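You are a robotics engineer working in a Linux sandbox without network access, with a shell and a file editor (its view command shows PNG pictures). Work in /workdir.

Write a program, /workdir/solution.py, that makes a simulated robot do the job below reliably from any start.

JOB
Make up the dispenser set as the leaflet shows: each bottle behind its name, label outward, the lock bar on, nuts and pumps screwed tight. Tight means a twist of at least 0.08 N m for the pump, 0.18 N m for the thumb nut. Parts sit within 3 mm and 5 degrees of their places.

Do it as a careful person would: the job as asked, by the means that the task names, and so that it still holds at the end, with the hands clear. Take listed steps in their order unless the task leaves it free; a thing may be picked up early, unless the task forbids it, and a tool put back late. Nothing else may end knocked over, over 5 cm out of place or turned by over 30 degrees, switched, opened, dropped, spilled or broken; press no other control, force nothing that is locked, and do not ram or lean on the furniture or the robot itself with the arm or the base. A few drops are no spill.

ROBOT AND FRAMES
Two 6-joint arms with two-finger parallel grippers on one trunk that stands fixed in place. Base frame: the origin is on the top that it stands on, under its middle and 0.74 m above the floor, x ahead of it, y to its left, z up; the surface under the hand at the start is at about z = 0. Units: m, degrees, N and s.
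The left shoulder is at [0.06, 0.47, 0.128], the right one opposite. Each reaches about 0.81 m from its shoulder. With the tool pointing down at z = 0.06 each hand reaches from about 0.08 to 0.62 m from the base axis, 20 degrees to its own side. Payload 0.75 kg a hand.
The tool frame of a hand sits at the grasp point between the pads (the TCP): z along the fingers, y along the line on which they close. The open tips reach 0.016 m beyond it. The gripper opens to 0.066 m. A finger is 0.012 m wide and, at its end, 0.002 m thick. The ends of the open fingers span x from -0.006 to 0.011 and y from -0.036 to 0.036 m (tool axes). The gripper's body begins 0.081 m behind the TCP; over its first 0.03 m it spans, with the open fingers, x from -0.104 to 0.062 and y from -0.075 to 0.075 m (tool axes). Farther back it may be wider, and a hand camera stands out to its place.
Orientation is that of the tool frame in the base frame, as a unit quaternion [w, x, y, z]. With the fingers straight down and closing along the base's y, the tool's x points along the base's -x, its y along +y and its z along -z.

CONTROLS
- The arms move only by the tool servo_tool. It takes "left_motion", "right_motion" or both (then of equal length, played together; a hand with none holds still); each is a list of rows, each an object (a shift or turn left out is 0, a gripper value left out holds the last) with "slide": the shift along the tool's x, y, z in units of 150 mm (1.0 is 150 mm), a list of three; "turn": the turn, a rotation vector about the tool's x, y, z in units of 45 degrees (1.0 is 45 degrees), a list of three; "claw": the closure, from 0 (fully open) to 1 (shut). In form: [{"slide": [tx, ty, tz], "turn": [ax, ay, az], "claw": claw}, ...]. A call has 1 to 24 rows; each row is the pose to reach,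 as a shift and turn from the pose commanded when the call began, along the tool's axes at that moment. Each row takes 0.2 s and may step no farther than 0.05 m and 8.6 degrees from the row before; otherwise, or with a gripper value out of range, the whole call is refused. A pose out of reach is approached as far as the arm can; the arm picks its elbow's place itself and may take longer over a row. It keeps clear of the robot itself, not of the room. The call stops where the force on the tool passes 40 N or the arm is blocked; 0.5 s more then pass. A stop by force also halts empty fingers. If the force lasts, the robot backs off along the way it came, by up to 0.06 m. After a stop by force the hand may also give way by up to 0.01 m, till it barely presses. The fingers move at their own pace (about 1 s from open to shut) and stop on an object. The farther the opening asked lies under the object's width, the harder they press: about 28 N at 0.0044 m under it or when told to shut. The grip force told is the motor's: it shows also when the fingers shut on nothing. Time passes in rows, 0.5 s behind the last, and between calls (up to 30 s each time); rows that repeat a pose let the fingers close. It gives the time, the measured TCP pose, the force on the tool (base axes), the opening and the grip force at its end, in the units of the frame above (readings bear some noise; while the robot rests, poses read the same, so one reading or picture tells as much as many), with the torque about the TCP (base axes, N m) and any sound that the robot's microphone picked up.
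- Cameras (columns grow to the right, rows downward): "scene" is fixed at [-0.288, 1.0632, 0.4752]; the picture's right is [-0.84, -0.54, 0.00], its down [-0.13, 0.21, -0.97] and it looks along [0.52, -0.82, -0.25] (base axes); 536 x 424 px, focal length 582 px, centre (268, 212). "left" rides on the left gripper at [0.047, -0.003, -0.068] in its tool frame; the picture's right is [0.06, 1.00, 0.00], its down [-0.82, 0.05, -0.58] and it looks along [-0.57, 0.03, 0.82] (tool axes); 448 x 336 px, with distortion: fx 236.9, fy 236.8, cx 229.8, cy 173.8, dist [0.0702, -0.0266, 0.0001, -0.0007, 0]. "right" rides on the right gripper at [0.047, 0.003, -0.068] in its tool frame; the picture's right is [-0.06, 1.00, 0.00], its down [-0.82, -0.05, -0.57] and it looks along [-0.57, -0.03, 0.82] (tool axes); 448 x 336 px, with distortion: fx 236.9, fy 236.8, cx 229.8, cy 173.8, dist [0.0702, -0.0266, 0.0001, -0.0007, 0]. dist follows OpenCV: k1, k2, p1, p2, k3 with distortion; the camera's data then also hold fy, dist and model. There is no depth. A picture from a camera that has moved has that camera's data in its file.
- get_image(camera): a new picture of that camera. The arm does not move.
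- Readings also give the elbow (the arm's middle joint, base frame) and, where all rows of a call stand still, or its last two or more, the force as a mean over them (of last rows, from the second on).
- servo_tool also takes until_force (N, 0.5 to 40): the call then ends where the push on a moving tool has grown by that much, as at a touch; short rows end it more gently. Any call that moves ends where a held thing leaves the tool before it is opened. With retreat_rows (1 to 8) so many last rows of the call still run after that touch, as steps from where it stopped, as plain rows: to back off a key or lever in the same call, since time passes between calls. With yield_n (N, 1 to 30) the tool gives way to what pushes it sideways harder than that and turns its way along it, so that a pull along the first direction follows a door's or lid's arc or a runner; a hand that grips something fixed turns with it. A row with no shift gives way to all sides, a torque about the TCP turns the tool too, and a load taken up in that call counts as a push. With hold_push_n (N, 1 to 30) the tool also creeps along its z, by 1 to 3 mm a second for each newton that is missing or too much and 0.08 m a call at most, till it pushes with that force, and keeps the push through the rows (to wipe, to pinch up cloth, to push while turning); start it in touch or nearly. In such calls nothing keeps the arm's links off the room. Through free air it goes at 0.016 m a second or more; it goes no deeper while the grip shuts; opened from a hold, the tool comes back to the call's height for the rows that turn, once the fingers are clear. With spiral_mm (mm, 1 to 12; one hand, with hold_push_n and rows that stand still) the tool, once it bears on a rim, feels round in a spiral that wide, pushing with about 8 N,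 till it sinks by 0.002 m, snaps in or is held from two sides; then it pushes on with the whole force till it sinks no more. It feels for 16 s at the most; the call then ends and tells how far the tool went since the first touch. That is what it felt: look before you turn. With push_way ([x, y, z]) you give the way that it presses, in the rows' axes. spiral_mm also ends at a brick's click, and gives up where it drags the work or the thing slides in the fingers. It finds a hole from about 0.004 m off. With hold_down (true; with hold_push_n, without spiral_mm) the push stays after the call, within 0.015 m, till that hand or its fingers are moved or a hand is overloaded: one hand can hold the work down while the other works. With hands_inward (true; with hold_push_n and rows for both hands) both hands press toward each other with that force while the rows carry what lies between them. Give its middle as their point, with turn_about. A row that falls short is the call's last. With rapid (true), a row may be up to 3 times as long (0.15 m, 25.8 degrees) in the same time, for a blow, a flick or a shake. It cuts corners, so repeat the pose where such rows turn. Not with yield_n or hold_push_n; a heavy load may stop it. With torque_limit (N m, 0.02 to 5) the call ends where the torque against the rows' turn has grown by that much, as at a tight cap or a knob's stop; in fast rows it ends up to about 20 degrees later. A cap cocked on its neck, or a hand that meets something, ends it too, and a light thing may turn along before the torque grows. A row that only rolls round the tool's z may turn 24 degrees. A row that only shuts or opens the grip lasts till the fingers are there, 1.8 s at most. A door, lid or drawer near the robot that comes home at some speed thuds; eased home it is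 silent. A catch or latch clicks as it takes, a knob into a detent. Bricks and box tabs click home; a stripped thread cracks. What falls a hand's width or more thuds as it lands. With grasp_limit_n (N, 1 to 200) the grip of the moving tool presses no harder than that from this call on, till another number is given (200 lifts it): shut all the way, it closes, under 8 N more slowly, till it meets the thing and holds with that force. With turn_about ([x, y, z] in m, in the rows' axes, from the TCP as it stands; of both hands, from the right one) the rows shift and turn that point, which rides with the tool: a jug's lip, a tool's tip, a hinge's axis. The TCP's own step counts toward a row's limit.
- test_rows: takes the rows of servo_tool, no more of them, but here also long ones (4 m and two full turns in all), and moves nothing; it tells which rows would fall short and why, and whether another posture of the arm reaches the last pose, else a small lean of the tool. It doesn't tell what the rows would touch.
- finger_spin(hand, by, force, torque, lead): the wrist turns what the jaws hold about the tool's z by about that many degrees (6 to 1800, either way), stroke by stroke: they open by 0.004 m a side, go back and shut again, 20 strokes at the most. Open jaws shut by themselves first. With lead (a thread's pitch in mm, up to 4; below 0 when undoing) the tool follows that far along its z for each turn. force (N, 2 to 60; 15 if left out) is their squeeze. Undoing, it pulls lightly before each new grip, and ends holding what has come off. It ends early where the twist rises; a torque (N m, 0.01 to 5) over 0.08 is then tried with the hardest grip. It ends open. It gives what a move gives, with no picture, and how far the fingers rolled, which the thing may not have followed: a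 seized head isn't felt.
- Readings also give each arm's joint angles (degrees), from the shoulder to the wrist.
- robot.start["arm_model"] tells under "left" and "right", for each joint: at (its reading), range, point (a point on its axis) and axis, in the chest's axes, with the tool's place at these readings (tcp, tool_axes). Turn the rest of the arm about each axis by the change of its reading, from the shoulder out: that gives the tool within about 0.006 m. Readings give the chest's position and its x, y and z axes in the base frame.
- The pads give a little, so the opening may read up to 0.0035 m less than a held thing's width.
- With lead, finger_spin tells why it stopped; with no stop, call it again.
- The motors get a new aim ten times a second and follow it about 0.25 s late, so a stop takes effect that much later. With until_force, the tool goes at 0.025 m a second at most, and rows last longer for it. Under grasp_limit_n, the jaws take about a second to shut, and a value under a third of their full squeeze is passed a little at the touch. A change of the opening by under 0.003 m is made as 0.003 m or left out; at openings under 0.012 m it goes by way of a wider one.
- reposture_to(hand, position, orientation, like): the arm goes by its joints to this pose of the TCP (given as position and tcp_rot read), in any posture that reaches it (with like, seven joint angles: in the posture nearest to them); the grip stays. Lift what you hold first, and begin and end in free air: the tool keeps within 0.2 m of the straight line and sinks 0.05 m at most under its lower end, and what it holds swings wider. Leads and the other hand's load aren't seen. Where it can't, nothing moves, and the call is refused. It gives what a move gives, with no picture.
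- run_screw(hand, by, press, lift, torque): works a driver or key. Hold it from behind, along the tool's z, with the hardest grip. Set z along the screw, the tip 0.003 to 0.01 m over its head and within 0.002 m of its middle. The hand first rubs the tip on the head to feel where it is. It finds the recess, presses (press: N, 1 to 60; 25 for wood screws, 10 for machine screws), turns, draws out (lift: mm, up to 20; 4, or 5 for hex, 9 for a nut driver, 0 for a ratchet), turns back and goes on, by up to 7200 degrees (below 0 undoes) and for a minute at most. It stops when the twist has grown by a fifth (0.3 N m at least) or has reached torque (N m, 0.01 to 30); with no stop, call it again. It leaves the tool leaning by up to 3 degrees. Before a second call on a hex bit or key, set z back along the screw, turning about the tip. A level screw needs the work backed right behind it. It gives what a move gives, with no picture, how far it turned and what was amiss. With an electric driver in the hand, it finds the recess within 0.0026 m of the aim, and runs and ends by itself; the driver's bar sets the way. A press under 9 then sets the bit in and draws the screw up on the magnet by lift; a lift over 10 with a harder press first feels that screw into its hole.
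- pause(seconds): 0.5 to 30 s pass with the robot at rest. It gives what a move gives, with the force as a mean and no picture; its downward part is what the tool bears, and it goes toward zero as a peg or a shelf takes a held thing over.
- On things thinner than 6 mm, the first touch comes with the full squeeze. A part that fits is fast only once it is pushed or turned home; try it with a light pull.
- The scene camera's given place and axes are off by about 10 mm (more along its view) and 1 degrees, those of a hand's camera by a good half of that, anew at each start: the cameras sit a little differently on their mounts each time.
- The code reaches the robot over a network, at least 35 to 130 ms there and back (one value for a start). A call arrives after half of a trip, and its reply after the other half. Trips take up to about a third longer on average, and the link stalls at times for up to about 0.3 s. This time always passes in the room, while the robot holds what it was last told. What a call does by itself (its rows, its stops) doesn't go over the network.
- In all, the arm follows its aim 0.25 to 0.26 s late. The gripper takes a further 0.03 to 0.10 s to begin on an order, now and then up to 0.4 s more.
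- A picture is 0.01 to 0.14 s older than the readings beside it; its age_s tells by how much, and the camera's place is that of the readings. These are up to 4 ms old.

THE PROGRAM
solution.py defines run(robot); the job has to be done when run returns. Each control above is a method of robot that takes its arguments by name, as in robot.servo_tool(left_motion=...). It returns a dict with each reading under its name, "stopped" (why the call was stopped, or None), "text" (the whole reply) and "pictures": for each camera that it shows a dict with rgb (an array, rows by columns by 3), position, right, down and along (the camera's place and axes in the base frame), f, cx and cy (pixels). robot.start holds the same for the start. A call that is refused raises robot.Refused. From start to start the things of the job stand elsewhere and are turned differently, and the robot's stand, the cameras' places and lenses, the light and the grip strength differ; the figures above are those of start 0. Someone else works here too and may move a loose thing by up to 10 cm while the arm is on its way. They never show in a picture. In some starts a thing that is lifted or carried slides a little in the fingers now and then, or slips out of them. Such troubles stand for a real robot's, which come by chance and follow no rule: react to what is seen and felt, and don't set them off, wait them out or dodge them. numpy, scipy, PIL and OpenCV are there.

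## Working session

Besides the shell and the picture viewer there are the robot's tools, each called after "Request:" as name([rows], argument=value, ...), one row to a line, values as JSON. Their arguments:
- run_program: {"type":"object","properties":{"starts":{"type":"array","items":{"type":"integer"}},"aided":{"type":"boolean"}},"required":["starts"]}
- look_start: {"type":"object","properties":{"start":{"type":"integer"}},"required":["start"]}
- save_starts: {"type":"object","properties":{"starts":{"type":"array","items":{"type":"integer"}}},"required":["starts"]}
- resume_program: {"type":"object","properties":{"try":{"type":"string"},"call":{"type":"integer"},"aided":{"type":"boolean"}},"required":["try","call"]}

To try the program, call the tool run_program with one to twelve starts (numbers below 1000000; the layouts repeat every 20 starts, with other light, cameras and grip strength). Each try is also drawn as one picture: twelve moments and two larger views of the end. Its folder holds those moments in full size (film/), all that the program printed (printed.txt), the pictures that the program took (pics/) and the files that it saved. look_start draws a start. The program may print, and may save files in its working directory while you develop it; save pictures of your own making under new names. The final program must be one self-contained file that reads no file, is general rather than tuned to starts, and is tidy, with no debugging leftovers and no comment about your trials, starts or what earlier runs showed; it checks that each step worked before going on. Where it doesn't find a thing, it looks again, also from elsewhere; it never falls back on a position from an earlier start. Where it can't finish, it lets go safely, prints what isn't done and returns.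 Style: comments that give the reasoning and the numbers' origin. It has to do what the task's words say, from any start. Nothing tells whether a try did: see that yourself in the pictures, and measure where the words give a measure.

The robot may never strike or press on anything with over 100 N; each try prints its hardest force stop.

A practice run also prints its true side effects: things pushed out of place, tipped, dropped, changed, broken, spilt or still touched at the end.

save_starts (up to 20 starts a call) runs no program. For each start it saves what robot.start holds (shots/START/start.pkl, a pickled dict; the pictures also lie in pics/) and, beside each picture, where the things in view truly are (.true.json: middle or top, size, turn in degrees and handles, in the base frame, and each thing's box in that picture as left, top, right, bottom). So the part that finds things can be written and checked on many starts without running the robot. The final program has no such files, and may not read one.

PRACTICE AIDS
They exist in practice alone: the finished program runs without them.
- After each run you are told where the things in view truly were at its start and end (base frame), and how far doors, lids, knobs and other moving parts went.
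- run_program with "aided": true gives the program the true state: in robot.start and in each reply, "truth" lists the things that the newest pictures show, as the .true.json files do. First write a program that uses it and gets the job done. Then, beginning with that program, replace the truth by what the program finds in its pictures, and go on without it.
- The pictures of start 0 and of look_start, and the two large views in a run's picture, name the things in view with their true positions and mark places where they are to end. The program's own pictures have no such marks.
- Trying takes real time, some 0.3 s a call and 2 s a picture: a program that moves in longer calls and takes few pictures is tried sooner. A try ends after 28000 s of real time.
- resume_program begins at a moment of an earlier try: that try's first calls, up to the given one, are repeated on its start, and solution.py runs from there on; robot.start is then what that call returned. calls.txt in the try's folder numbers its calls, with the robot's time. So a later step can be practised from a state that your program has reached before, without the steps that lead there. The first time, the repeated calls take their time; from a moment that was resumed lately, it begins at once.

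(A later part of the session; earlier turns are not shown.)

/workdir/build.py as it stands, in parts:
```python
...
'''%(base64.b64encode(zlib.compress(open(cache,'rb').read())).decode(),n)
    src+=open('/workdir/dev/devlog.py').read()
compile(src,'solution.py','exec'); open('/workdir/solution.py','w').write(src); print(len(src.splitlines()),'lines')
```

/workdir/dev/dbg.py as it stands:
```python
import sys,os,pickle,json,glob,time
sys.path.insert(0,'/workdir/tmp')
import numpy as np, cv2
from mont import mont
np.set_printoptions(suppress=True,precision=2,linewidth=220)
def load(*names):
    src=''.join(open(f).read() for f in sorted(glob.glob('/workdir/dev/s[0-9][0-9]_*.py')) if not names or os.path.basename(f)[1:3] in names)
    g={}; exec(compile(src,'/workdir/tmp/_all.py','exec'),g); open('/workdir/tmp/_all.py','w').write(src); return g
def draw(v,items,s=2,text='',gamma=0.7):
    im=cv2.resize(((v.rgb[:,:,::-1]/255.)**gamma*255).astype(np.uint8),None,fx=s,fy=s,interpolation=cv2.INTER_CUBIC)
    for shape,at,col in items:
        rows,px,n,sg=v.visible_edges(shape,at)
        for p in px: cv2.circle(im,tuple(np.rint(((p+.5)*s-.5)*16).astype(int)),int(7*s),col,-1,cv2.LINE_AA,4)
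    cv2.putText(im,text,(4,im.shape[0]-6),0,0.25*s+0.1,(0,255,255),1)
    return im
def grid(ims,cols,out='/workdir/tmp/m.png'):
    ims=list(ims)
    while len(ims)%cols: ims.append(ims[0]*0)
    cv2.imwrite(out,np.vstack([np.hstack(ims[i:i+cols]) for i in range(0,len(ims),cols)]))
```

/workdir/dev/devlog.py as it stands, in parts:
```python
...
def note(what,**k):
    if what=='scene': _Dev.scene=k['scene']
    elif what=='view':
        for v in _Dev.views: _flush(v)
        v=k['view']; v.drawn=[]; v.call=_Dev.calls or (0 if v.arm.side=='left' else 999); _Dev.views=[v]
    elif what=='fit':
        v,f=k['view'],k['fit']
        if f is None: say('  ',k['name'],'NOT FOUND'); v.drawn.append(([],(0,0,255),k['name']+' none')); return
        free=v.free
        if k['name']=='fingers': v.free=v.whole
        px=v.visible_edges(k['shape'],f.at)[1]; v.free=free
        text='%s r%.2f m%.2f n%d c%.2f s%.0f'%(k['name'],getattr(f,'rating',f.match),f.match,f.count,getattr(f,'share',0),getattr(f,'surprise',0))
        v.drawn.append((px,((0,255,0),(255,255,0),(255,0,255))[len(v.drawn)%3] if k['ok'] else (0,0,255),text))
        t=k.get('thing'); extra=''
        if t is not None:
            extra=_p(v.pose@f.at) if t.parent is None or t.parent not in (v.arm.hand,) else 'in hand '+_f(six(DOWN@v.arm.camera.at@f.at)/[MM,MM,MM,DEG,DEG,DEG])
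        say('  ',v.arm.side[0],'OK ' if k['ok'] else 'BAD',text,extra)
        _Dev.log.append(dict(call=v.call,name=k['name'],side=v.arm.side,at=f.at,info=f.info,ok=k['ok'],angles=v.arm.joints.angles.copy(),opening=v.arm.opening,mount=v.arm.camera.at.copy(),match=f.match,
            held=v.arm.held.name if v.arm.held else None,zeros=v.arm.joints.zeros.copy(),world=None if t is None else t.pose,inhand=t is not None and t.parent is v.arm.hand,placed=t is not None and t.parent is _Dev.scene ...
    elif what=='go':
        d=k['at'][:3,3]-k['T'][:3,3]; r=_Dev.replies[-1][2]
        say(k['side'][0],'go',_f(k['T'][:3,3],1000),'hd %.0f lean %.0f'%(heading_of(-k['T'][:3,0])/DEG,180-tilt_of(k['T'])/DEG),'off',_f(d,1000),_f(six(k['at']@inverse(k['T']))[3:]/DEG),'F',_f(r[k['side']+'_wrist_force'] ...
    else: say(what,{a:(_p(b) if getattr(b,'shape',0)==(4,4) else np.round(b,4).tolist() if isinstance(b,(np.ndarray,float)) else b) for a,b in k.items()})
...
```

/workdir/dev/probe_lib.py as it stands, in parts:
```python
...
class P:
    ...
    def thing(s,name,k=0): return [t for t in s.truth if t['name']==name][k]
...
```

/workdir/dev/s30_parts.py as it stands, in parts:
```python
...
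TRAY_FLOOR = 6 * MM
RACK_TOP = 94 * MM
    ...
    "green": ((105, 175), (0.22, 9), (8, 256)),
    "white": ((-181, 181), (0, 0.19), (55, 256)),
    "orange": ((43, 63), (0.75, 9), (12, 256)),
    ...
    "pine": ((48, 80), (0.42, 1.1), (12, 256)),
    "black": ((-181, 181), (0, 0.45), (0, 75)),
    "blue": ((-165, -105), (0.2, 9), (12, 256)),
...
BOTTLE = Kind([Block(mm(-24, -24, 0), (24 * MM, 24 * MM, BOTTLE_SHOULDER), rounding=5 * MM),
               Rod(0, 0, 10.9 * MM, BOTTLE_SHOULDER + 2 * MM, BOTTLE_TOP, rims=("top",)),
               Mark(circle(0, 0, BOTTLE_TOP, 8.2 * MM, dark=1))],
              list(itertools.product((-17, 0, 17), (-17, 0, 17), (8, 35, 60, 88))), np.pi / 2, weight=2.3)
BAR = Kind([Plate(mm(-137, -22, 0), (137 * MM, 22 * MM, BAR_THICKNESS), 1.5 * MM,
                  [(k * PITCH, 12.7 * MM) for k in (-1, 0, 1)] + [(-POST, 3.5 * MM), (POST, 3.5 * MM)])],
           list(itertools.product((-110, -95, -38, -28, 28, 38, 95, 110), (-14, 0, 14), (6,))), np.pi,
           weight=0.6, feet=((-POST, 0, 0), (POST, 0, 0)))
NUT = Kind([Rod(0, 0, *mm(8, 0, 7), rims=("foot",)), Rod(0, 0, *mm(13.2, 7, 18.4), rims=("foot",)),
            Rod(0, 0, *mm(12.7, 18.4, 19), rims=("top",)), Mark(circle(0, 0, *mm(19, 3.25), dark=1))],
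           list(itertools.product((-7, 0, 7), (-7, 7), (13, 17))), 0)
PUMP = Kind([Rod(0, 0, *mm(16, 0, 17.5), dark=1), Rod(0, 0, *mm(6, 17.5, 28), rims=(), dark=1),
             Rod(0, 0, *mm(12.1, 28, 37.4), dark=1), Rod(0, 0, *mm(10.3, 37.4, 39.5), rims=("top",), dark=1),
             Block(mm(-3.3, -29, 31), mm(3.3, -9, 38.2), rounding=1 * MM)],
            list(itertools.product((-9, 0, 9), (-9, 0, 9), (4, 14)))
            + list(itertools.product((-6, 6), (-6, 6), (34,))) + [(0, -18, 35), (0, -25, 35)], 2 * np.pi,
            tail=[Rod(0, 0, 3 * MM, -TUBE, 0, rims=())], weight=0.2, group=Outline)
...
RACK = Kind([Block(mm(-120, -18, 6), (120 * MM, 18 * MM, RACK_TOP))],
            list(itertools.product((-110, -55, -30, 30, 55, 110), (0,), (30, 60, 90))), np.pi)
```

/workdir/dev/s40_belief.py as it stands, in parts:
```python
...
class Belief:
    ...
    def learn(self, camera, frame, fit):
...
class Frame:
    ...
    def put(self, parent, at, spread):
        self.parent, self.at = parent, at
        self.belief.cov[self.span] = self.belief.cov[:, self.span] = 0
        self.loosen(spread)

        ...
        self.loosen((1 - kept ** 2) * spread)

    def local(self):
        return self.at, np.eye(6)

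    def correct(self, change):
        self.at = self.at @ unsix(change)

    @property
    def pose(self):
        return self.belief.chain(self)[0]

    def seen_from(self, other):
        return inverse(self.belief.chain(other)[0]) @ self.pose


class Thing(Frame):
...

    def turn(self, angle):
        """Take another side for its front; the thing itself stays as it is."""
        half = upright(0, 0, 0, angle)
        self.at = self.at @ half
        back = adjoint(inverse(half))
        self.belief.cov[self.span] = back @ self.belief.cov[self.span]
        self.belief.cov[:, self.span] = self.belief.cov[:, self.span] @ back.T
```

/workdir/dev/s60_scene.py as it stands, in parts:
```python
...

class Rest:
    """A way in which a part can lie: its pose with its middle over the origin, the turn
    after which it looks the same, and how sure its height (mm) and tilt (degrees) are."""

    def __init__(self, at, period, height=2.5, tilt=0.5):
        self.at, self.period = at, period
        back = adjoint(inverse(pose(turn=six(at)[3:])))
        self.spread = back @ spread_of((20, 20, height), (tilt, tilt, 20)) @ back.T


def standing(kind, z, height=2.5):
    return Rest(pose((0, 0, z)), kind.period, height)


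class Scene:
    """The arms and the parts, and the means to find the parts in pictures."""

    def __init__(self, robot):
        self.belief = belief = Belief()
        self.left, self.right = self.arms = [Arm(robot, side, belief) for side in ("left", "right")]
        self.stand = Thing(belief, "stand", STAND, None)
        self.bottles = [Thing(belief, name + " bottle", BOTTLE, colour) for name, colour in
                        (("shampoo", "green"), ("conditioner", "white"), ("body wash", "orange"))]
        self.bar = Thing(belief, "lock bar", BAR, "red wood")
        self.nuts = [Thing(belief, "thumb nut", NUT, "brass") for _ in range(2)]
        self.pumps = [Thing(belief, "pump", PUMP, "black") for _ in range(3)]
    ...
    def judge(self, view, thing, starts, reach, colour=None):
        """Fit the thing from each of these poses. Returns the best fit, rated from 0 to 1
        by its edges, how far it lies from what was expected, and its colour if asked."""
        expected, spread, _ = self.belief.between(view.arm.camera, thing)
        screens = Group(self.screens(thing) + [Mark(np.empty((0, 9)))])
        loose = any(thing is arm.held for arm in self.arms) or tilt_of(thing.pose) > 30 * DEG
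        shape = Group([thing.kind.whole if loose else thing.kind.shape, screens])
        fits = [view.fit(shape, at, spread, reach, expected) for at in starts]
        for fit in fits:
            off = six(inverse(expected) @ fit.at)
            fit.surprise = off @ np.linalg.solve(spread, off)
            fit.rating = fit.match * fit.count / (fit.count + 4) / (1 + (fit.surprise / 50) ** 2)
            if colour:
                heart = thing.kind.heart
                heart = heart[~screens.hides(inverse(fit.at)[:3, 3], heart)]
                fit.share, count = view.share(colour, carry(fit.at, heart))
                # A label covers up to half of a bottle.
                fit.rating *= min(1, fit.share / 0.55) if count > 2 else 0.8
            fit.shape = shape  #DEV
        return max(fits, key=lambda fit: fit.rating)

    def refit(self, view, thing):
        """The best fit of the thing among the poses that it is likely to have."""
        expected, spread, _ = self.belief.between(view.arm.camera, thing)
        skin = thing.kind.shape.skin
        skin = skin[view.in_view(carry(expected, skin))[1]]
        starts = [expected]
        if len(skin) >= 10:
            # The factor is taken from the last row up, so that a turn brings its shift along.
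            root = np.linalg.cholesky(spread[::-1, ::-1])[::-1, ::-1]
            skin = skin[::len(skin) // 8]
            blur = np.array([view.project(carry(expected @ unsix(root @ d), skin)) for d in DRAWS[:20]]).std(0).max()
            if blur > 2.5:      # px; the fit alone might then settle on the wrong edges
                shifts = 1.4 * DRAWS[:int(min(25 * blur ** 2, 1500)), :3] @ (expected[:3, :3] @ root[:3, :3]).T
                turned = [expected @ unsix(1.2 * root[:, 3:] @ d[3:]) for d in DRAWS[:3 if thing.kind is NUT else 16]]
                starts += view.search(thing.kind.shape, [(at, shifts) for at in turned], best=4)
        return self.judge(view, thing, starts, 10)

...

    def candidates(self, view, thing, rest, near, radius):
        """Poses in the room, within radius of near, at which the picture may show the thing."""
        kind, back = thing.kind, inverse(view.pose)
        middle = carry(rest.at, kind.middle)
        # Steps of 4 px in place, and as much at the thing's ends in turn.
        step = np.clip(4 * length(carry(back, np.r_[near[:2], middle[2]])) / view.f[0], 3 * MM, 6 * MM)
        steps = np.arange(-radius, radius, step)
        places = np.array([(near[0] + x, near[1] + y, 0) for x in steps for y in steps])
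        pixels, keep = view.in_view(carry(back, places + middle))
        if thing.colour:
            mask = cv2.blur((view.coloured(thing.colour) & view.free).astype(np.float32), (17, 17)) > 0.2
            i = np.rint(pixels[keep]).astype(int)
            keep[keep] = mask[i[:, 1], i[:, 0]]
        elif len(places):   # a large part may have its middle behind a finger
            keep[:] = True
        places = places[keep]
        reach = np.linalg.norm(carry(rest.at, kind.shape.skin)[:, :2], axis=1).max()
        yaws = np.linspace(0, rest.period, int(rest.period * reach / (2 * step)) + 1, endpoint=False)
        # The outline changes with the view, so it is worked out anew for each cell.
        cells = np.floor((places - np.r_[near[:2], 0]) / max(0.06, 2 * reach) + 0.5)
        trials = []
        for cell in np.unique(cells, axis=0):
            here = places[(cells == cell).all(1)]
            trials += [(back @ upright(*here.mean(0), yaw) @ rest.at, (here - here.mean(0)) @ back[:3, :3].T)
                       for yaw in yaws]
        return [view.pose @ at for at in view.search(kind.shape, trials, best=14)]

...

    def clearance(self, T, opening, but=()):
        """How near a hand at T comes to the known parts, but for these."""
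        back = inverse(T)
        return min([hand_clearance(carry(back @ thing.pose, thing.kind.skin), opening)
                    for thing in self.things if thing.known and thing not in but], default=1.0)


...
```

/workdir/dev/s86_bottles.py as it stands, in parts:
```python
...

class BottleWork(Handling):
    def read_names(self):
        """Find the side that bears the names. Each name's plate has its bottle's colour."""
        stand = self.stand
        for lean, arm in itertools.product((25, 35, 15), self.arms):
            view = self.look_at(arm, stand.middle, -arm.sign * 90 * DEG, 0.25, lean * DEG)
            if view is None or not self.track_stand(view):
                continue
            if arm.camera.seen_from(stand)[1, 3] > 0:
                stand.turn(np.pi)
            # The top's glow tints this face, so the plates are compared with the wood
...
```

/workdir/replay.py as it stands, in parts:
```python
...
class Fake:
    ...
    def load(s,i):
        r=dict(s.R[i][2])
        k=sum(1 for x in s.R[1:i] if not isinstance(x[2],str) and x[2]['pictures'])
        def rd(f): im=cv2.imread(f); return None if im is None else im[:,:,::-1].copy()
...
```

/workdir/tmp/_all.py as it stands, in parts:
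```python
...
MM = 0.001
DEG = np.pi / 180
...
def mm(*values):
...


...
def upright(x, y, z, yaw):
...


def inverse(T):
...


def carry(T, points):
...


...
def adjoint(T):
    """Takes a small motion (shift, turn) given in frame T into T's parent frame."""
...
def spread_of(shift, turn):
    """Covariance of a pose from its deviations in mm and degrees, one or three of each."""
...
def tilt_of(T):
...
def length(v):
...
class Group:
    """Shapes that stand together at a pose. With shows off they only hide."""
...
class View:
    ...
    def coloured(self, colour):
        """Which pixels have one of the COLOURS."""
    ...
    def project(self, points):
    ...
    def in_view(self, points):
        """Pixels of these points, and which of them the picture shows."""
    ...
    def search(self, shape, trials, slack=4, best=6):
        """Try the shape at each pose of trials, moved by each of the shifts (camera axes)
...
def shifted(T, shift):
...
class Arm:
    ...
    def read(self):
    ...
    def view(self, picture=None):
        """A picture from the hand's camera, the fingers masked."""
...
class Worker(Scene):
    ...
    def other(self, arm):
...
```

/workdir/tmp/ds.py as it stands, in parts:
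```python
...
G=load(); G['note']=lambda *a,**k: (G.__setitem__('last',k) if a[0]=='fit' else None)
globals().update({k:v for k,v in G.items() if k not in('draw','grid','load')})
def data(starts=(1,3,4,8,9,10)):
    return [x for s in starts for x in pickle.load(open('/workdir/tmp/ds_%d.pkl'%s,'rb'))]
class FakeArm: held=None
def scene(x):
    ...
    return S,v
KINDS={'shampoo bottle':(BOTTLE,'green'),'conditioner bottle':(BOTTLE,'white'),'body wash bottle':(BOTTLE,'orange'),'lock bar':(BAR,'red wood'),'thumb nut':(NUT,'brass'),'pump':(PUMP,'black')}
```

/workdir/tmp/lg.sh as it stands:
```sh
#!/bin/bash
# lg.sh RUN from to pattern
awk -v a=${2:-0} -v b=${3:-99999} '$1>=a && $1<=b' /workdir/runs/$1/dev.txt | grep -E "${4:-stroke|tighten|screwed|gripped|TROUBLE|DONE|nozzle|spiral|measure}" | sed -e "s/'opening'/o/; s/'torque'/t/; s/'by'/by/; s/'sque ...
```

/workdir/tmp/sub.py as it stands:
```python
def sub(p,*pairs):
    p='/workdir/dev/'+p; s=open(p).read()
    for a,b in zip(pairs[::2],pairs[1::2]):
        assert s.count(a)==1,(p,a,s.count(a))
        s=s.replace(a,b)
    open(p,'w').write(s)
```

```bash
cd /workdir; tmp/lg.sh 048_start102 0 70 "names|TROUBLE|stand r" 120 | tail -16; grep -h " names " runs/04[67]_*/dev.txt runs/048*/dev.txt | grep -v Trouble| cut -c1-70 | sort -u | head -30; python3 tmp/vm.py runs/048_start102 3 0.5 48-64
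```

```text
 49    l OK  stand r0.53 m0.53 n613 c0.00 s1 [164.8 -8.3 0.1] yaw 15.0 tilt 0.0
 49 names {plates: [0.09080000221729279, 0.11800000071525574, 0.07840000092983246]}
 52    r OK  stand r0.47 m0.48 n618 c0.00 s6 [164.2 -8.2 0.8] yaw -164.9 tilt 0.5
 52 names {plates: [-0.18520000576972961, -0.34610000252723694, -0.19499999284744263]}
 52 TROUBLE {text: the names on the stand were not found}
 55    l OK  stand r0.57 m0.57 n420 c0.00 s1 [164.7 -8.8 0.9] yaw 15.1 tilt 0.3
 57    l OK  stand r0.58 m0.58 n589 c0.00 s2 [164.0 -6.9 0.7] yaw 14.9 tilt 0.1
 57 names {plates: [0.09589999914169312, 0.12399999797344208, 0.0737999975681305]}
 60    r OK  stand r0.52 m0.52 n604 c0.00 s2 [164.8 -8.0 0.2] yaw -165.0 tilt 0.2
 60 names {plates: [-0.21150000393390656, -0.4124000072479248, -0.23890000581741333]}
 63    l OK  stand r0.57 m0.58 n584 c0.00 s2 [164.0 -6.8 0.7] yaw 15.0 tilt 0.1
 63 names {plates: [0.11900000274181366, 0.12409999966621399, 0.07199999690055847]}
 66    r OK  stand r0.51 m0.52 n627 c0.00 s4 [164.4 -7.7 1.3] yaw -165.2 tilt 0.1
 66 names {plates: [-0.23690000176429749, -0.46459999680519104, -0.25999999046325684]}
 69    l OK  stand r0.54 m0.54 n635 c0.00 s1 [164.6 -7.9 0.4] yaw 15.0 tilt 0.1
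 69 names {plates: [0.09650000184774399, 0.11909999698400497, 0.08070000261068344]}
 29 names {'plates': [-0.32829999923706055, -0.11680000275373459, 0.21
 30 names {'plates': [-0.00860000029206276, 0.0024999999441206455, 0.0
 30 names {'plates': [-0.31859999895095825, -0.11670000106096268, 0.23
 33 names {'plates': [-0.3172999918460846, -0.12530000507831573, 0.215
 37 names {'plates': [0.09059999883174896, 0.11949999630451202, 0.0719
 40 names {'plates': [-0.2087000012397766, -0.41819998621940613, -0.23
 42 names {'plates': [-0.009800000116229057, -0.0017999999690800905, 0
 43 names {'plates': [-0.3190000057220459, -0.10570000112056732, 0.219
 43 names {'plates': [0.11640000343322754, 0.12030000239610672, 0.0714
 44 names {'plates': [-0.002099999925121665, 0.006300000008195639, 0.0
 44 names {'plates': [-0.32330000400543213, -0.11749999970197678, 0.22
 45 names {'plates': [-0.009700000286102295, -0.003100000089034438, 0.
 45 names {'plates': [-0.31299999356269836, -0.11829999834299088, 0.21
 45 names {'plates': [-0.321399986743927, -0.1387999951839447, 0.20579
 46 names {'plates': [-0.013500000350177288, -0.0038999998942017555, 0
 46 names {'plates': [-0.24009999632835388, -0.476500004529953, -0.265
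 47 names {'plates': [-0.007400000002235174, 0.0038999998942017555, 0.
 47 names {'plates': [-0.29750001430511475, -0.12800000607967377, 0.22
 48 names {'plates': [-0.2833999991416931, -0.11270000040531158, 0.211
 48 names {'plates': [-0.31779998540878296, -0.13269999623298645, 0.21
 48 names {'plates': [0.0010000000474974513, 0.002400000113993883, 0.0
 49 names {'plates': [-0.0071000000461936, 0.004800000227987766, 0.013
 49 names {'plates': [-0.319599986076355, -0.11060000211000443, 0.2249
 49 names {'plates': [-0.32010000944137573, -0.13199999928474426, 0.21
 49 names {'plates': [0.09080000221729279, 0.11800000071525574, 0.0784
 50 names {'plates': [-0.003800000064074993, 0.002899999963119626, 0.0
 50 names {'plates': [-0.2955000102519989, -0.12460000067949295, 0.203
 50 names {'plates': [-0.3231000006198883, -0.11110000312328339, 0.216
 51 names {'plates': [-0.29789999127388, -0.11630000174045563, 0.20900
 52 TROUBLE {'text': 'the names on the stand were not found'}
```

View /workdir/tmp/m.png

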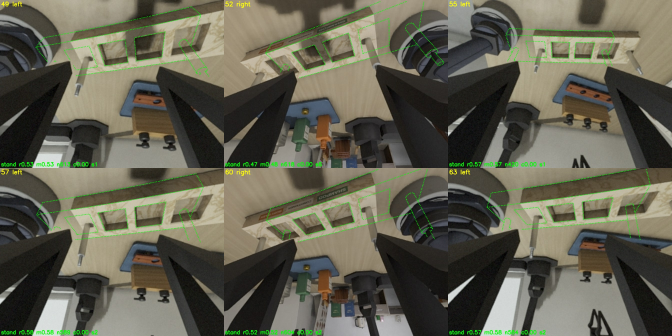

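```bash
cd /workdir; tmp/lg.sh 048_start102 0 36 "stand|drag|berth|pushed|rouble" 130; python3 tmp/vm.py runs/048_start102 3 0.9 24-33
```

```text
  3    l OK  find stand r0.78 m0.79 n429 c0.00 s0 [339.5 54.1 -4.0] yaw 3.4 tilt 0.4
  5    l OK  stand r0.76 m0.78 n514 c0.00 s5 [337.8 52.0 0.2] yaw 2.8 tilt 1.3
  7    l OK  stand r0.78 m0.79 n351 c0.00 s2 [333.9 45.6 1.5] yaw -0.2 tilt 0.1
 10    r OK  stand r0.83 m0.83 n456 c0.00 s1 [336.1 42.5 -3.8] yaw -1.4 tilt 0.5
 12    r OK  stand r0.81 m0.81 n507 c0.00 s3 [333.7 49.0 2.8] yaw 0.3 tilt 0.2
 14    r OK  stand r0.85 m0.85 n414 c0.00 s1 [335.1 46.4 0.4] yaw 0.1 tilt 0.2
 14 berth {goal: [215.0 0.0 0.0] yaw 10.0 tilt 0.0, spare: 0.0181}
 17    l OK  stand r0.74 m0.75 n540 c0.00 s2 [335.3 48.0 -0.1] yaw 0.1 tilt 0.4
 28 dragged {at: [169.4 1.2 -0.1] yaw 11.9 tilt 0.0}
 28 trouble {text: the left arm was stopped: stopped in row 2 (left hand): the held thing left the tool; the commanded pose i}
 32 pushed {steady: 0.5472, pushed: 0.5472}
 32    l OK  stand r0.55 m0.55 n425 c0.00 s2 [164.2 -6.8 -0.6] yaw 15.4 tilt 0.3
 35 pushed {steady: 0.5246, pushed: 0.5241}
 35    l OK  stand r0.52 m0.53 n450 c0.00 s1 [165.5 -7.5 -0.1] yaw 15.2 tilt 0.3
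```

View /workdir/tmp/m.png

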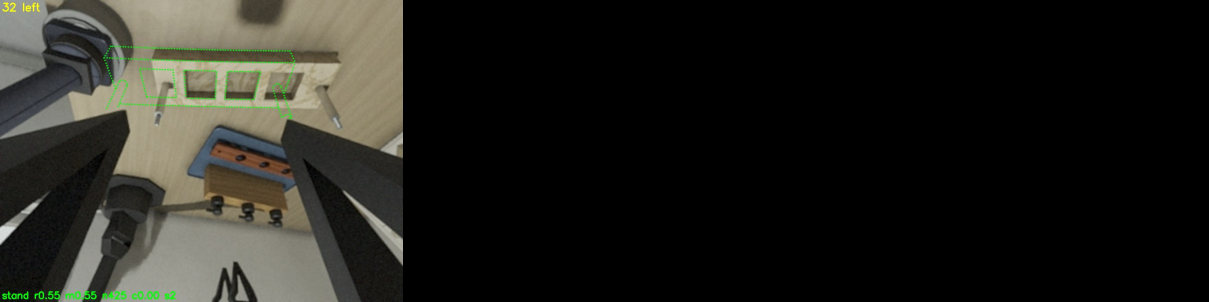

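```bash
cd /workdir/tmp; python3 - <<'E'
s=open('ds.py').read()
s=s.replace('''def data(starts=(1,3,4,8,9,10)):
    return [x for s in starts for x in pickle.load(open('/workdir/tmp/ds_%d.pkl'%s,'rb'))]
''','''def data(old=True):
    out=[]
    for f in sorted(glob.glob('/workdir/runs/048*/ds.pkl')):
        for x in pickle.load(open(f,'rb')):
            x['start']=f.split('start')[1].split('/')[0]; x['rgb']=cv2.imdecode(x['rgb'],1); x['free']=np.unpackbits(x['free'])[:336*448].reshape(336,448)>0; out.append(x)
    if old:
        for s in(1,3,4,8,9,10): out+=[dict(x,item=None) for x in pickle.load(open('/workdir/tmp/ds_%d.pkl'%s,'rb')) if 'TOUR' in x['drop']]
    return out
''')
open('ds.py','w').write(s)
E
cat > q1.py <<'E'
from ds import *
D=[x for x in data(False) if x['item']]
sel=[x for x in D if 'pump' in x['item']['name'] and x['item']['tilt']>30][::2][:16]+[x for x in D if 'conditioner' in x['item']['name']][::2]
ims=[]
for x in sel:
    S,v=scene(x); name=x['item']['name']
    c=np.rint(v.project(carry(inverse(v.pose),x['item']['centre']))).astype(int); c=np.clip(c,(100,65),(348,270))
    cr=lambda a:a[c[1]-65:c[1]+65,c[0]-100:c[0]+100]
    im=((v.rgb[:,:,::-1]/255)**.7*255).astype(np.uint8)
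    sat=cv2.applyColorMap(np.clip(v.saturation/.5*255,0,255).astype(np.uint8),cv2.COLORMAP_JET)
    ims.append(np.hstack([cr(im),cr(sat)]))
grid(ims,4)
E
python3 q1.py
```

```text
(no output)
```

View /workdir/tmp/m.png

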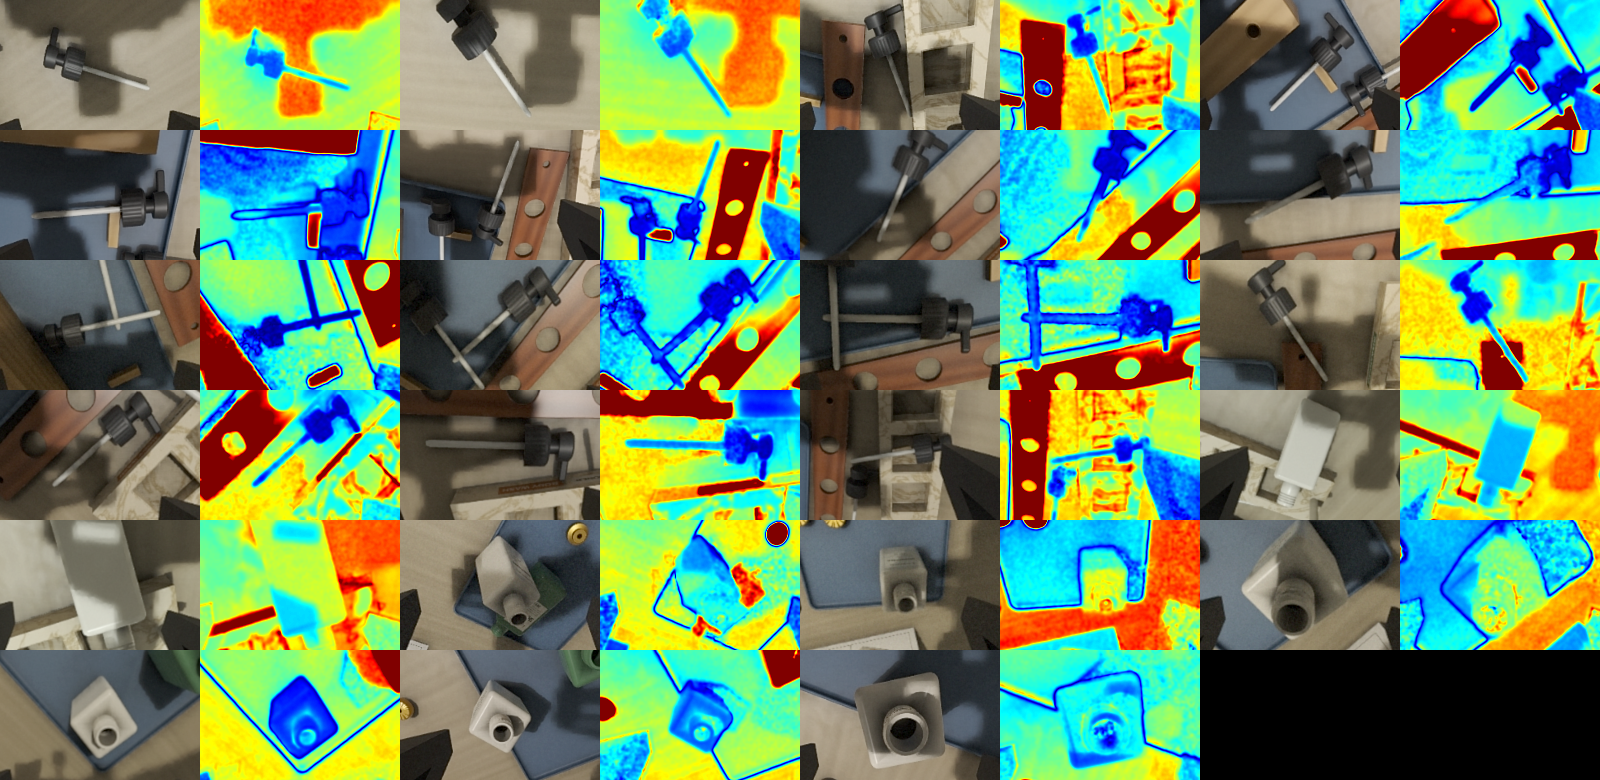

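```bash
cd /workdir; cp -r dev tmp/dev_bak_048; python3 - <<'E'
import sys; sys.path.insert(0,'tmp')
from sub import sub
sub('s30_parts.py','"white": ((-181, 181), (0, 0.19), (55, 256)),','"white": ((-30, 125), (0, 0.36), (45, 256)),',
 '"black": ((-181, 181), (0, 0.45), (0, 75)),','"black": ((-181, 181), (0, 0.27), (0, 85)),')
sub('s40_belief.py','''    def turn(self, angle):''','''    @property
    def shape(self):
        """What shows of it: all, unless it stands in a holder."""
        held = self.parent is not None and not isinstance(self.parent, Thing)
        return self.kind.whole if held or tilt_of(self.pose) > 20 * DEG else self.kind.shape

    def turn(self, angle):''')
s=open('dev/s60_scene.py').read()
a=s.index('class Rest:'); b=s.index('class Scene:')
s=s[:a]+'''class Rest:
    """A way in which a part can lie: on a level of this height, or (None) on whatever it
    has fallen on; tipped and rolled by so many degrees; height (mm) and tilt so sure."""

    def __init__(self, kind, level=None, tilt=0, roll=0, sure=None):
        at = pose(turn=(tilt * DEG, 0, 0)) @ upright(0, 0, 0, roll * DEG)
        self.shape = kind.whole if tilt else kind.shape
        self.level, self.period = level, 2 * np.pi if tilt % 180 else kind.period
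        # Its pose with its middle over the origin, and its lowest point on that.
        self.at = shifted(at, -np.r_[carry(at, kind.middle)[:2], carry(at, self.shape.skin)[:, 2].min()])
        height, slant = sure or ((2.5, 0.5) if level is not None else (5, 7))
        back = adjoint(inverse(at))
        self.spread = back @ spread_of((20, 20, height), (slant, slant, 20)) @ back.T


# How each part lies at the start, and the ways in which parts were seen to fall.
USUAL = {BOTTLE: [Rest(BOTTLE, TRAY_FLOOR - 2 * MM)], BAR: [Rest(BAR, 20 * MM)], NUT: [Rest(NUT, TRAY_FLOOR - MM)],
         PUMP: [Rest(PUMP, RACK_TOP)], RACK: [Rest(RACK, -6 * MM + TRAY_FLOOR + 6 * MM, sure=(1, 0.5))]}
FALLEN = {BOTTLE: [Rest(BOTTLE, tilt=t) for t in (0, 90, 70, 110)],
          BAR: [Rest(BAR, tilt=t) for t in (0, 18)],
          NUT: [Rest(NUT, tilt=t) for t in (0, 45, 90, 135, 180)],
          PUMP: [Rest(PUMP)] + [Rest(PUMP, tilt=t, roll=r) for t in (70, 90, 108, 130) for r in (-80, 80)]}


'''+s[b:]
s=s.replace('''        loose = any(thing is arm.held for arm in self.arms) or tilt_of(thing.pose) > 30 * DEG
        shape = Group([thing.kind.whole if loose else thing.kind.shape, screens])
''','''        shape = Group([thing.shape, screens])
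''').replace('view.search(thing.kind.shape, [(at, shifts)','view.search(thing.shape, [(at, shifts)')
a=s.index('    def candidates('); b=s.index('    def clearance(')
s=s[:a]+'''    def supports(self, rest, near, radius, step):
        """Places within radius of near at which a part can lie in this way."""
        steps = np.arange(-radius, radius, step)
        level = TRAY_FLOOR / 2 if rest.level is None else rest.level
        places = np.array([(near[0] + x, near[1] + y, level) for x in steps for y in steps])
        if rest.level is None:      # it may also have come to lie on another part
            skin = np.vstack([carry(t.pose, t.kind.shape.skin) for t in self.things if t.known])
            skin = skin[np.argsort(-skin[:, 2])]
            tops = skin[np.unique(np.floor(skin[:, :2] / (6 * MM)), axis=0, return_index=True)[1]]
            places = np.vstack([places, tops[np.abs(tops[:, :2] - near[:2]).max(1) < radius]])
        return places

    def candidates(self, view, thing, rest, near, radius):
        """Poses in the room, within radius of near, at which the picture may show the thing."""
        kind, back = thing.kind, inverse(view.pose)
        middle = carry(rest.at, kind.middle)
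        # Steps of 4 px in place, and as much at the thing's ends in turn.
        step = np.clip(4 * length(carry(back, np.r_[near[:2], middle[2]])) / view.f[0], 2 * MM, 6 * MM)
        places = self.supports(rest, near, radius, step)
        pixels, keep = view.in_view(carry(back, places + middle))
        if thing.colour:
            mask = cv2.blur((view.coloured(thing.colour) & view.free).astype(np.float32), (17, 17)) > 0.2
            i = np.rint(pixels[keep]).astype(int)
            keep[keep] = mask[i[:, 1], i[:, 0]]
        else:       # a large part may have its middle behind a finger
            keep[:] = True
        places = places[keep]
        reach = np.linalg.norm(carry(rest.at, rest.shape.skin)[:, :2], axis=1).max()
        yaws = np.linspace(0, rest.period, int(rest.period * reach / (2 * step)) + 1, endpoint=False)
        # The outline changes with the view, so it is worked out anew for each cell.
        cells = np.floor((places - np.r_[near[:2], 0]) / max(0.06, 2 * reach) + 0.5)
        trials = []
        for cell in np.unique(cells, axis=0):
            here = places[(cells == cell).all(1)]
            trials += [(back @ upright(*here.mean(0), yaw) @ rest.at, (here - here.mean(0)) @ back[:3, :3].T)
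                       for yaw in yaws]
        return [view.pose @ at for at in view.search(rest.shape, trials, best=14 if rest.level is not None else 6)]

    def find(self, view, thing, rests, near, radius, least=0.55):
        """Look for the thing anywhere within radius of near, resting in one of these ways."""
        thing.known, best = False, (least, None, None, None)
        taken = [other.middle for other in self.things if (other.known or other.placed) and other.kind is thing.kind]
        for rest in rests:
            for at in self.candidates(view, thing, rest, near, radius):
                thing.put(None, at, rest.spread)
                fit = self.judge(view, thing, [inverse(view.pose) @ at], 12, thing.colour)
                middle = carry(view.pose @ fit.at, thing.kind.middle)
                note("try", fit=fit, rest=rest)  #DEV
                if fit.rating > best[0] and all(length(middle - other) > 0.024 for other in taken):
                    best = fit.rating, fit, at, rest
        _, fit, at, rest = best
        if fit:
            thing.put(None, at, rest.spread)
            self.belief.learn(view.arm.camera, thing, fit)
            thing.known = True
        note("fit", view=view, name="find " + thing.name, shape=fit and fit.shape, fit=fit, ok=bool(fit), thing=thing)  #DEV
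        return thing.known

'''+s[b:]
s=s.replace("Rest(RACK, -6 * MM + TRAY_FLOOR + 6 * MM, sure","Rest(RACK, TRAY_FLOOR, sure")
open('dev/s60_scene.py','w').write(s)
s=open('dev/s86_bottles.py').read()
a=s.index('RESTS = '); b=s.index('\n\nclass BottleWork')
open('dev/s86_bottles.py','w').write(s[:a]+s[b:])
sub('devlog.py',"    if what=='scene':","    if what=='try': return\n    if what=='scene':")
E
cat > tmp/q2.py <<'E'
from ds import *
want=sys.argv[1]; part=int(sys.argv[2]) if len(sys.argv)>2 else None
CENTRE={BOTTLE:mm(0,0,61.5),NUT:mm(0,0,9.5),PUMP:mm(0,-6.5,-20.3),BAR:mm(0,0,4)}
D=[x for x in data(False) if x['item'] and want in x['item']['name'] and (x['item']['tilt']>3 or want in('nut','bar') or want=='bottle' and abs(x['item']['centre'][1])<.3)]
if want=='nut':
    for x in data():
        if not x['item'] and x['start'] in '1 3 4 8 9 10'.split():
            S,v=scene(x)
            for t in x['truth']:
                p=carry(inverse(v.pose),t['centre'])
                if t['name']=='thumb nut' and t['tilt']>3 and v.in_view(p)[1] and length(p)<.42: D.append(dict(x,item=t))
if part is not None: D=D[part::2]
ims=[];ok=0
for x in D:
    S,v=scene(x); it=x['item']; kind,col=KINDS[it['name']]
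    t=Thing(S.belief,it['name'],kind,col); S.things.append(t); t0=time.time()
    tries=[]; G['note']=lambda w,**k: tries.append(k['fit']) if w=='try' else G.__setitem__('last',k)
    near=np.array(it['centre'])+(.02,-.02,0); dist=length(v.pose[:3,3]-it['centre'])
    found=S.find(v,t,G['FALLEN'][kind],near,.15 if dist>.23 else .04,.3); f=G['last']['fit']
    def good(f):
        T=v.pose@f.at
        return any(u['name']==it['name'] and length(carry(T,CENTRE[kind])-u['centre'])<.022 and abs(tilt_of(T)/DEG-u['tilt'])<18 for u in x['truth']+[it])
    g=found and good(f); ok+=g
    rg=max([a.rating for a in tries if good(a)],default=0); rb=max([a.rating for a in tries if not good(a)],default=0)
    text='%s/%d d%.0f t%.0f %s r%.2f/%.2f n%d %.0fs'%(x['start'],x['call'],dist*100,it['tilt'],'ok' if g else 'BAD',rg,rb,f.count if f else 0,time.time()-t0)
    print(text,end=' | ',flush=True)
    if not g or rg<.5: ims.append(draw(v,[(f.shape,f.at,(0,255,0) if g else (0,0,255))] if f else [],1,text))
print('\n',want,ok,'of',len(D))
if ims: grid(ims[:12],3,'/workdir/tmp/m%s.png'%('' if not part else part))
E
cd tmp; python3 q2.py nut > o1.txt & cd /workdir/tmp; python3 q2.py bar 1 > o2.txt; wait; cat o1.txt o2.txt
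```

```text
101/281 d29 t180 ok r0.69/0.67 n41 0s | 101/283 d29 t180 BAD r0.67/0.71 n42 0s | 101/285 d23 t180 ok r0.86/0.71 n52 1s | 101/287 d28 t0 ok r0.79/0.71 n41 0s | 101/289 d28 t0 ok r0.88/0.85 n52 0s | 101/291 d23 t0 ok r0.80/0.71 n48 1s | 105/249 d27 t0 ok r0.66/0.58 n46 0s | 105/251 d28 t0 ok r0.70/0.67 n43 0s | 105/253 d22 t0 ok r0.73/0.58 n51 1s | 105/273 d26 t180 BAD r0.79/0.80 n45 1s | 105/275 d26 t180 ok r0.80/0.78 n48 0s | 105/277 d22 t180 ok r0.88/0.71 n55 0s | 106/247 d29 t0 ok r0.68/0.67 n43 0s | 106/249 d27 t0 ok r0.82/0.72 n42 1s | 106/251 d22 t0 ok r0.82/0.65 n51 1s | 106/253 d28 t0 BAD r0.67/0.70 n44 1s | 106/255 d27 t0 ok r0.87/0.61 n52 1s | 106/257 d22 t0 ok r0.79/0.70 n52 1s | 13/267 d27 t0 ok r0.77/0.62 n42 0s | 13/269 d27 t0 ok r0.80/0.62 n43 1s | 13/271 d22 t0 ok r0.80/0.71 n49 0s | 13/273 d28 t0 ok r0.78/0.66 n44 1s | 13/275 d28 t0 ok r0.69/0.67 n43 1s | 13/277 d22 t0 ok r0.79/0.63 n46 1s | 14/253 d27 t0 ok r0.71/0.63 n48 1s | 14/255 d28 t0 ok r0.75/0.71 n36 1s | 14/257 d23 t0 ok r0.74/0.62 n66 1s | 14/259 d27 t0 ok r0.66/0.57 n50 1s | 14/261 d28 t0 ok r0.74/0.64 n46 1s | 14/263 d23 t0 ok r0.76/0.51 n38 1s | 1/249 d36 t90 ok r0.55/0.51 n33 1s | 1/249 d42 t180 BAD r0.47/0.60 n31 1s | 1/251 d28 t90 ok r0.76/0.65 n44 1s | 1/251 d36 t180 ok r0.75/0.65 n54 0s | 1/253 d29 t180 ok r0.54/0.51 n51 0s | 1/255 d33 t90 ok r0.69/0.57 n31 0s | 1/255 d33 t180 BAD r0.49/0.61 n38 0s | 3/235 d35 t4 ok r0.74/0.60 n21 0s | 3/237 d30 t4 BAD r0.00/0.49 n58 0s | 3/239 d31 t180 ok r0.74/0.62 n64 0s | 3/241 d30 t4 ok r0.76/0.69 n38 0s | 3/241 d32 t180 ok r0.76/0.61 n38 0s | 3/250 d40 t180 ok r0.60/0.56 n23 0s | 4/242 d40 t90 ok r0.57/0.49 n29 0s | 4/244 d29 t90 BAD r0.47/0.47 n44 0s | 4/246 d29 t90 ok r0.79/0.56 n50 0s | 8/228 d39 t90 BAD r0.53/0.58 n32 0s | 8/230 d34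 t90 BAD r0.45/0.57 n61 0s | 8/234 d31 t90 BAD r0.54/0.57 n46 0s | 10/272 d28 t51 ok r0.70/0.61 n47 0s | 10/272 d41 t90 BAD r0.60/0.63 n29 0s | 10/274 d36 t90 ok r0.59/0.55 n30 0s | 10/276 d28 t90 ok r0.71/0.53 n57 0s | 10/278 d31 t90 BAD r0.43/0.49 n40 0s | 
 nut 42 of 54
101/264 d29 t0 ok r0.83/0.65 n218 2s | 105/242 d28 t0 ok r0.80/0.61 n282 3s | 105/246 d24 t0 ok r0.73/0.51 n342 4s | 106/236 d27 t0 ok r0.75/0.55 n177 2s | 13/260 d28 t0 ok r0.73/0.71 n237 2s | 13/264 d23 t0 ok r0.72/0.50 n357 1s | 14/236 d26 t0 BAD r0.00/0.64 n236 2s | 
 bar 6 of 7
```

```bash
cd /workdir; ls; ls dev tmp | head -150; wc -l dev/s*.py; cat build.py
```

```text
build.py
dev
pics
replay.py
runs
shots
solution.py
start0
tmp
dev:
bundle.py
dbg.py
devlog.py
e1.py
e10.py
e11.py
e12.py
e13.py
e14.py
e15.py
e2.py
e3.py
e4.py
e5.py
e6.py
e7.py
e8.py
e9.py
geo.py
kin0.py
p2.py
p3.py
p4.py
p5.py
p6.py
probe_lib.py
s00_head.py
s10_shapes.py
s20_view.py
s30_parts.py
s40_belief.py
s50_arm.py
s60_scene.py
s70_moves.py
s80_stand.py
s84_hands.py
s86_bottles.py
s88_bar.py
s90_nuts.py
s95_job.py
t1.py
t2.py

tmp:
_all.py
a.png
a1.py
a2.py
a3.py
a4.py
a5.py
c.png
cal_items.pkl
crop.py
dev_bak_048
ds.py
ds_1.pkl
ds_10.pkl
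ds_3.pkl
ds_4.pkl
ds_8.pkl
ds_9.pkl
f1.py
f2.py
f3.py
f4.py
f5.py
f6.py
f7.py
f8.py
g1.py
g2.py
g3.py
g4.py
h1.py
h2.py
i1.py
i2.py
lay.py
lg.sh
m.png
m1.png
mkds.py
mont.py
noz.py
nutfit.py
o1.txt
o2.txt
p1.py
p2.py
p3.py
q1.py
q2.py
r1.py
rd.py
replay
replay_state
s50_arm_jointspace.py
sheet.py
sheet_left.png
sheet_right.png
sheet_scene.png
show.py
sol047.py
sub.py
views.py
vm.py
    91 dev/s00_head.py
   189 dev/s10_shapes.py
   212 dev/s20_view.py
    80 dev/s30_parts.py
   116 dev/s40_belief.py
   353 dev/s50_arm.py
   194 dev/s60_scene.py
    53 dev/s70_moves.py
   166 dev/s80_stand.py
   183 dev/s84_hands.py
    78 dev/s86_bottles.py
    33 dev/s88_bar.py
   249 dev/s90_nuts.py
    73 dev/s95_job.py
  2070 total
"""python3 build.py [final] [extra.py] [RUN CALL]: joins dev/sNN_*.py into solution.py.
With RUN and CALL the job's state at that call is embedded; extra.py then defines resume(job)."""
import glob,sys,re,os,io,pickle,base64,zlib
src=''.join(open(f).read() for f in sorted(glob.glob('/workdir/dev/s[0-9][0-9]_*.py')))
if 'final' in sys.argv:
    src=''.join(l for l in src.splitlines(True) if not l.rstrip().endswith('#DEV'))
else:
    src+=''.join(open(a).read() for a in sys.argv[1:] if a.endswith('.py'))
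    rest=[a for a in sys.argv[1:] if not a.endswith('.py')]
    if rest:
        import replay
        d,n=os.path.abspath('runs/'+rest[0]),int(rest[1]); cache=f'{d}/state{n}.bin'
        if not os.path.exists(cache): open(cache,'wb').write(replay.state_at(d,n))
        src+='''
_STATE=%r
def run(robot):
    import io,base64,zlib
    class U(pickle.Unpickler):
        def persistent_load(s,n): return robot if n=='robot' else None if n=='none' else globals().get(n) or globals()['Job']
    job=U(io.BytesIO(zlib.decompress(base64.b64decode(_STATE)))).load(); _Dev.scene=job; _Dev.calls=%d
    job.__class__=[c for c in globals().values() if isinstance(c,type) and issubclass(c,Scene)][-1]
    for a in job.arms: a.take(robot.start)
    resume(job)
'''%(base64.b64encode(zlib.compress(open(cache,'rb').read())).decode(),n)
    src+=open('/workdir/dev/devlog.py').read()
compile(src,'solution.py','exec'); open('/workdir/solution.py','w').write(src); print(len(src.splitlines()),'lines')
```

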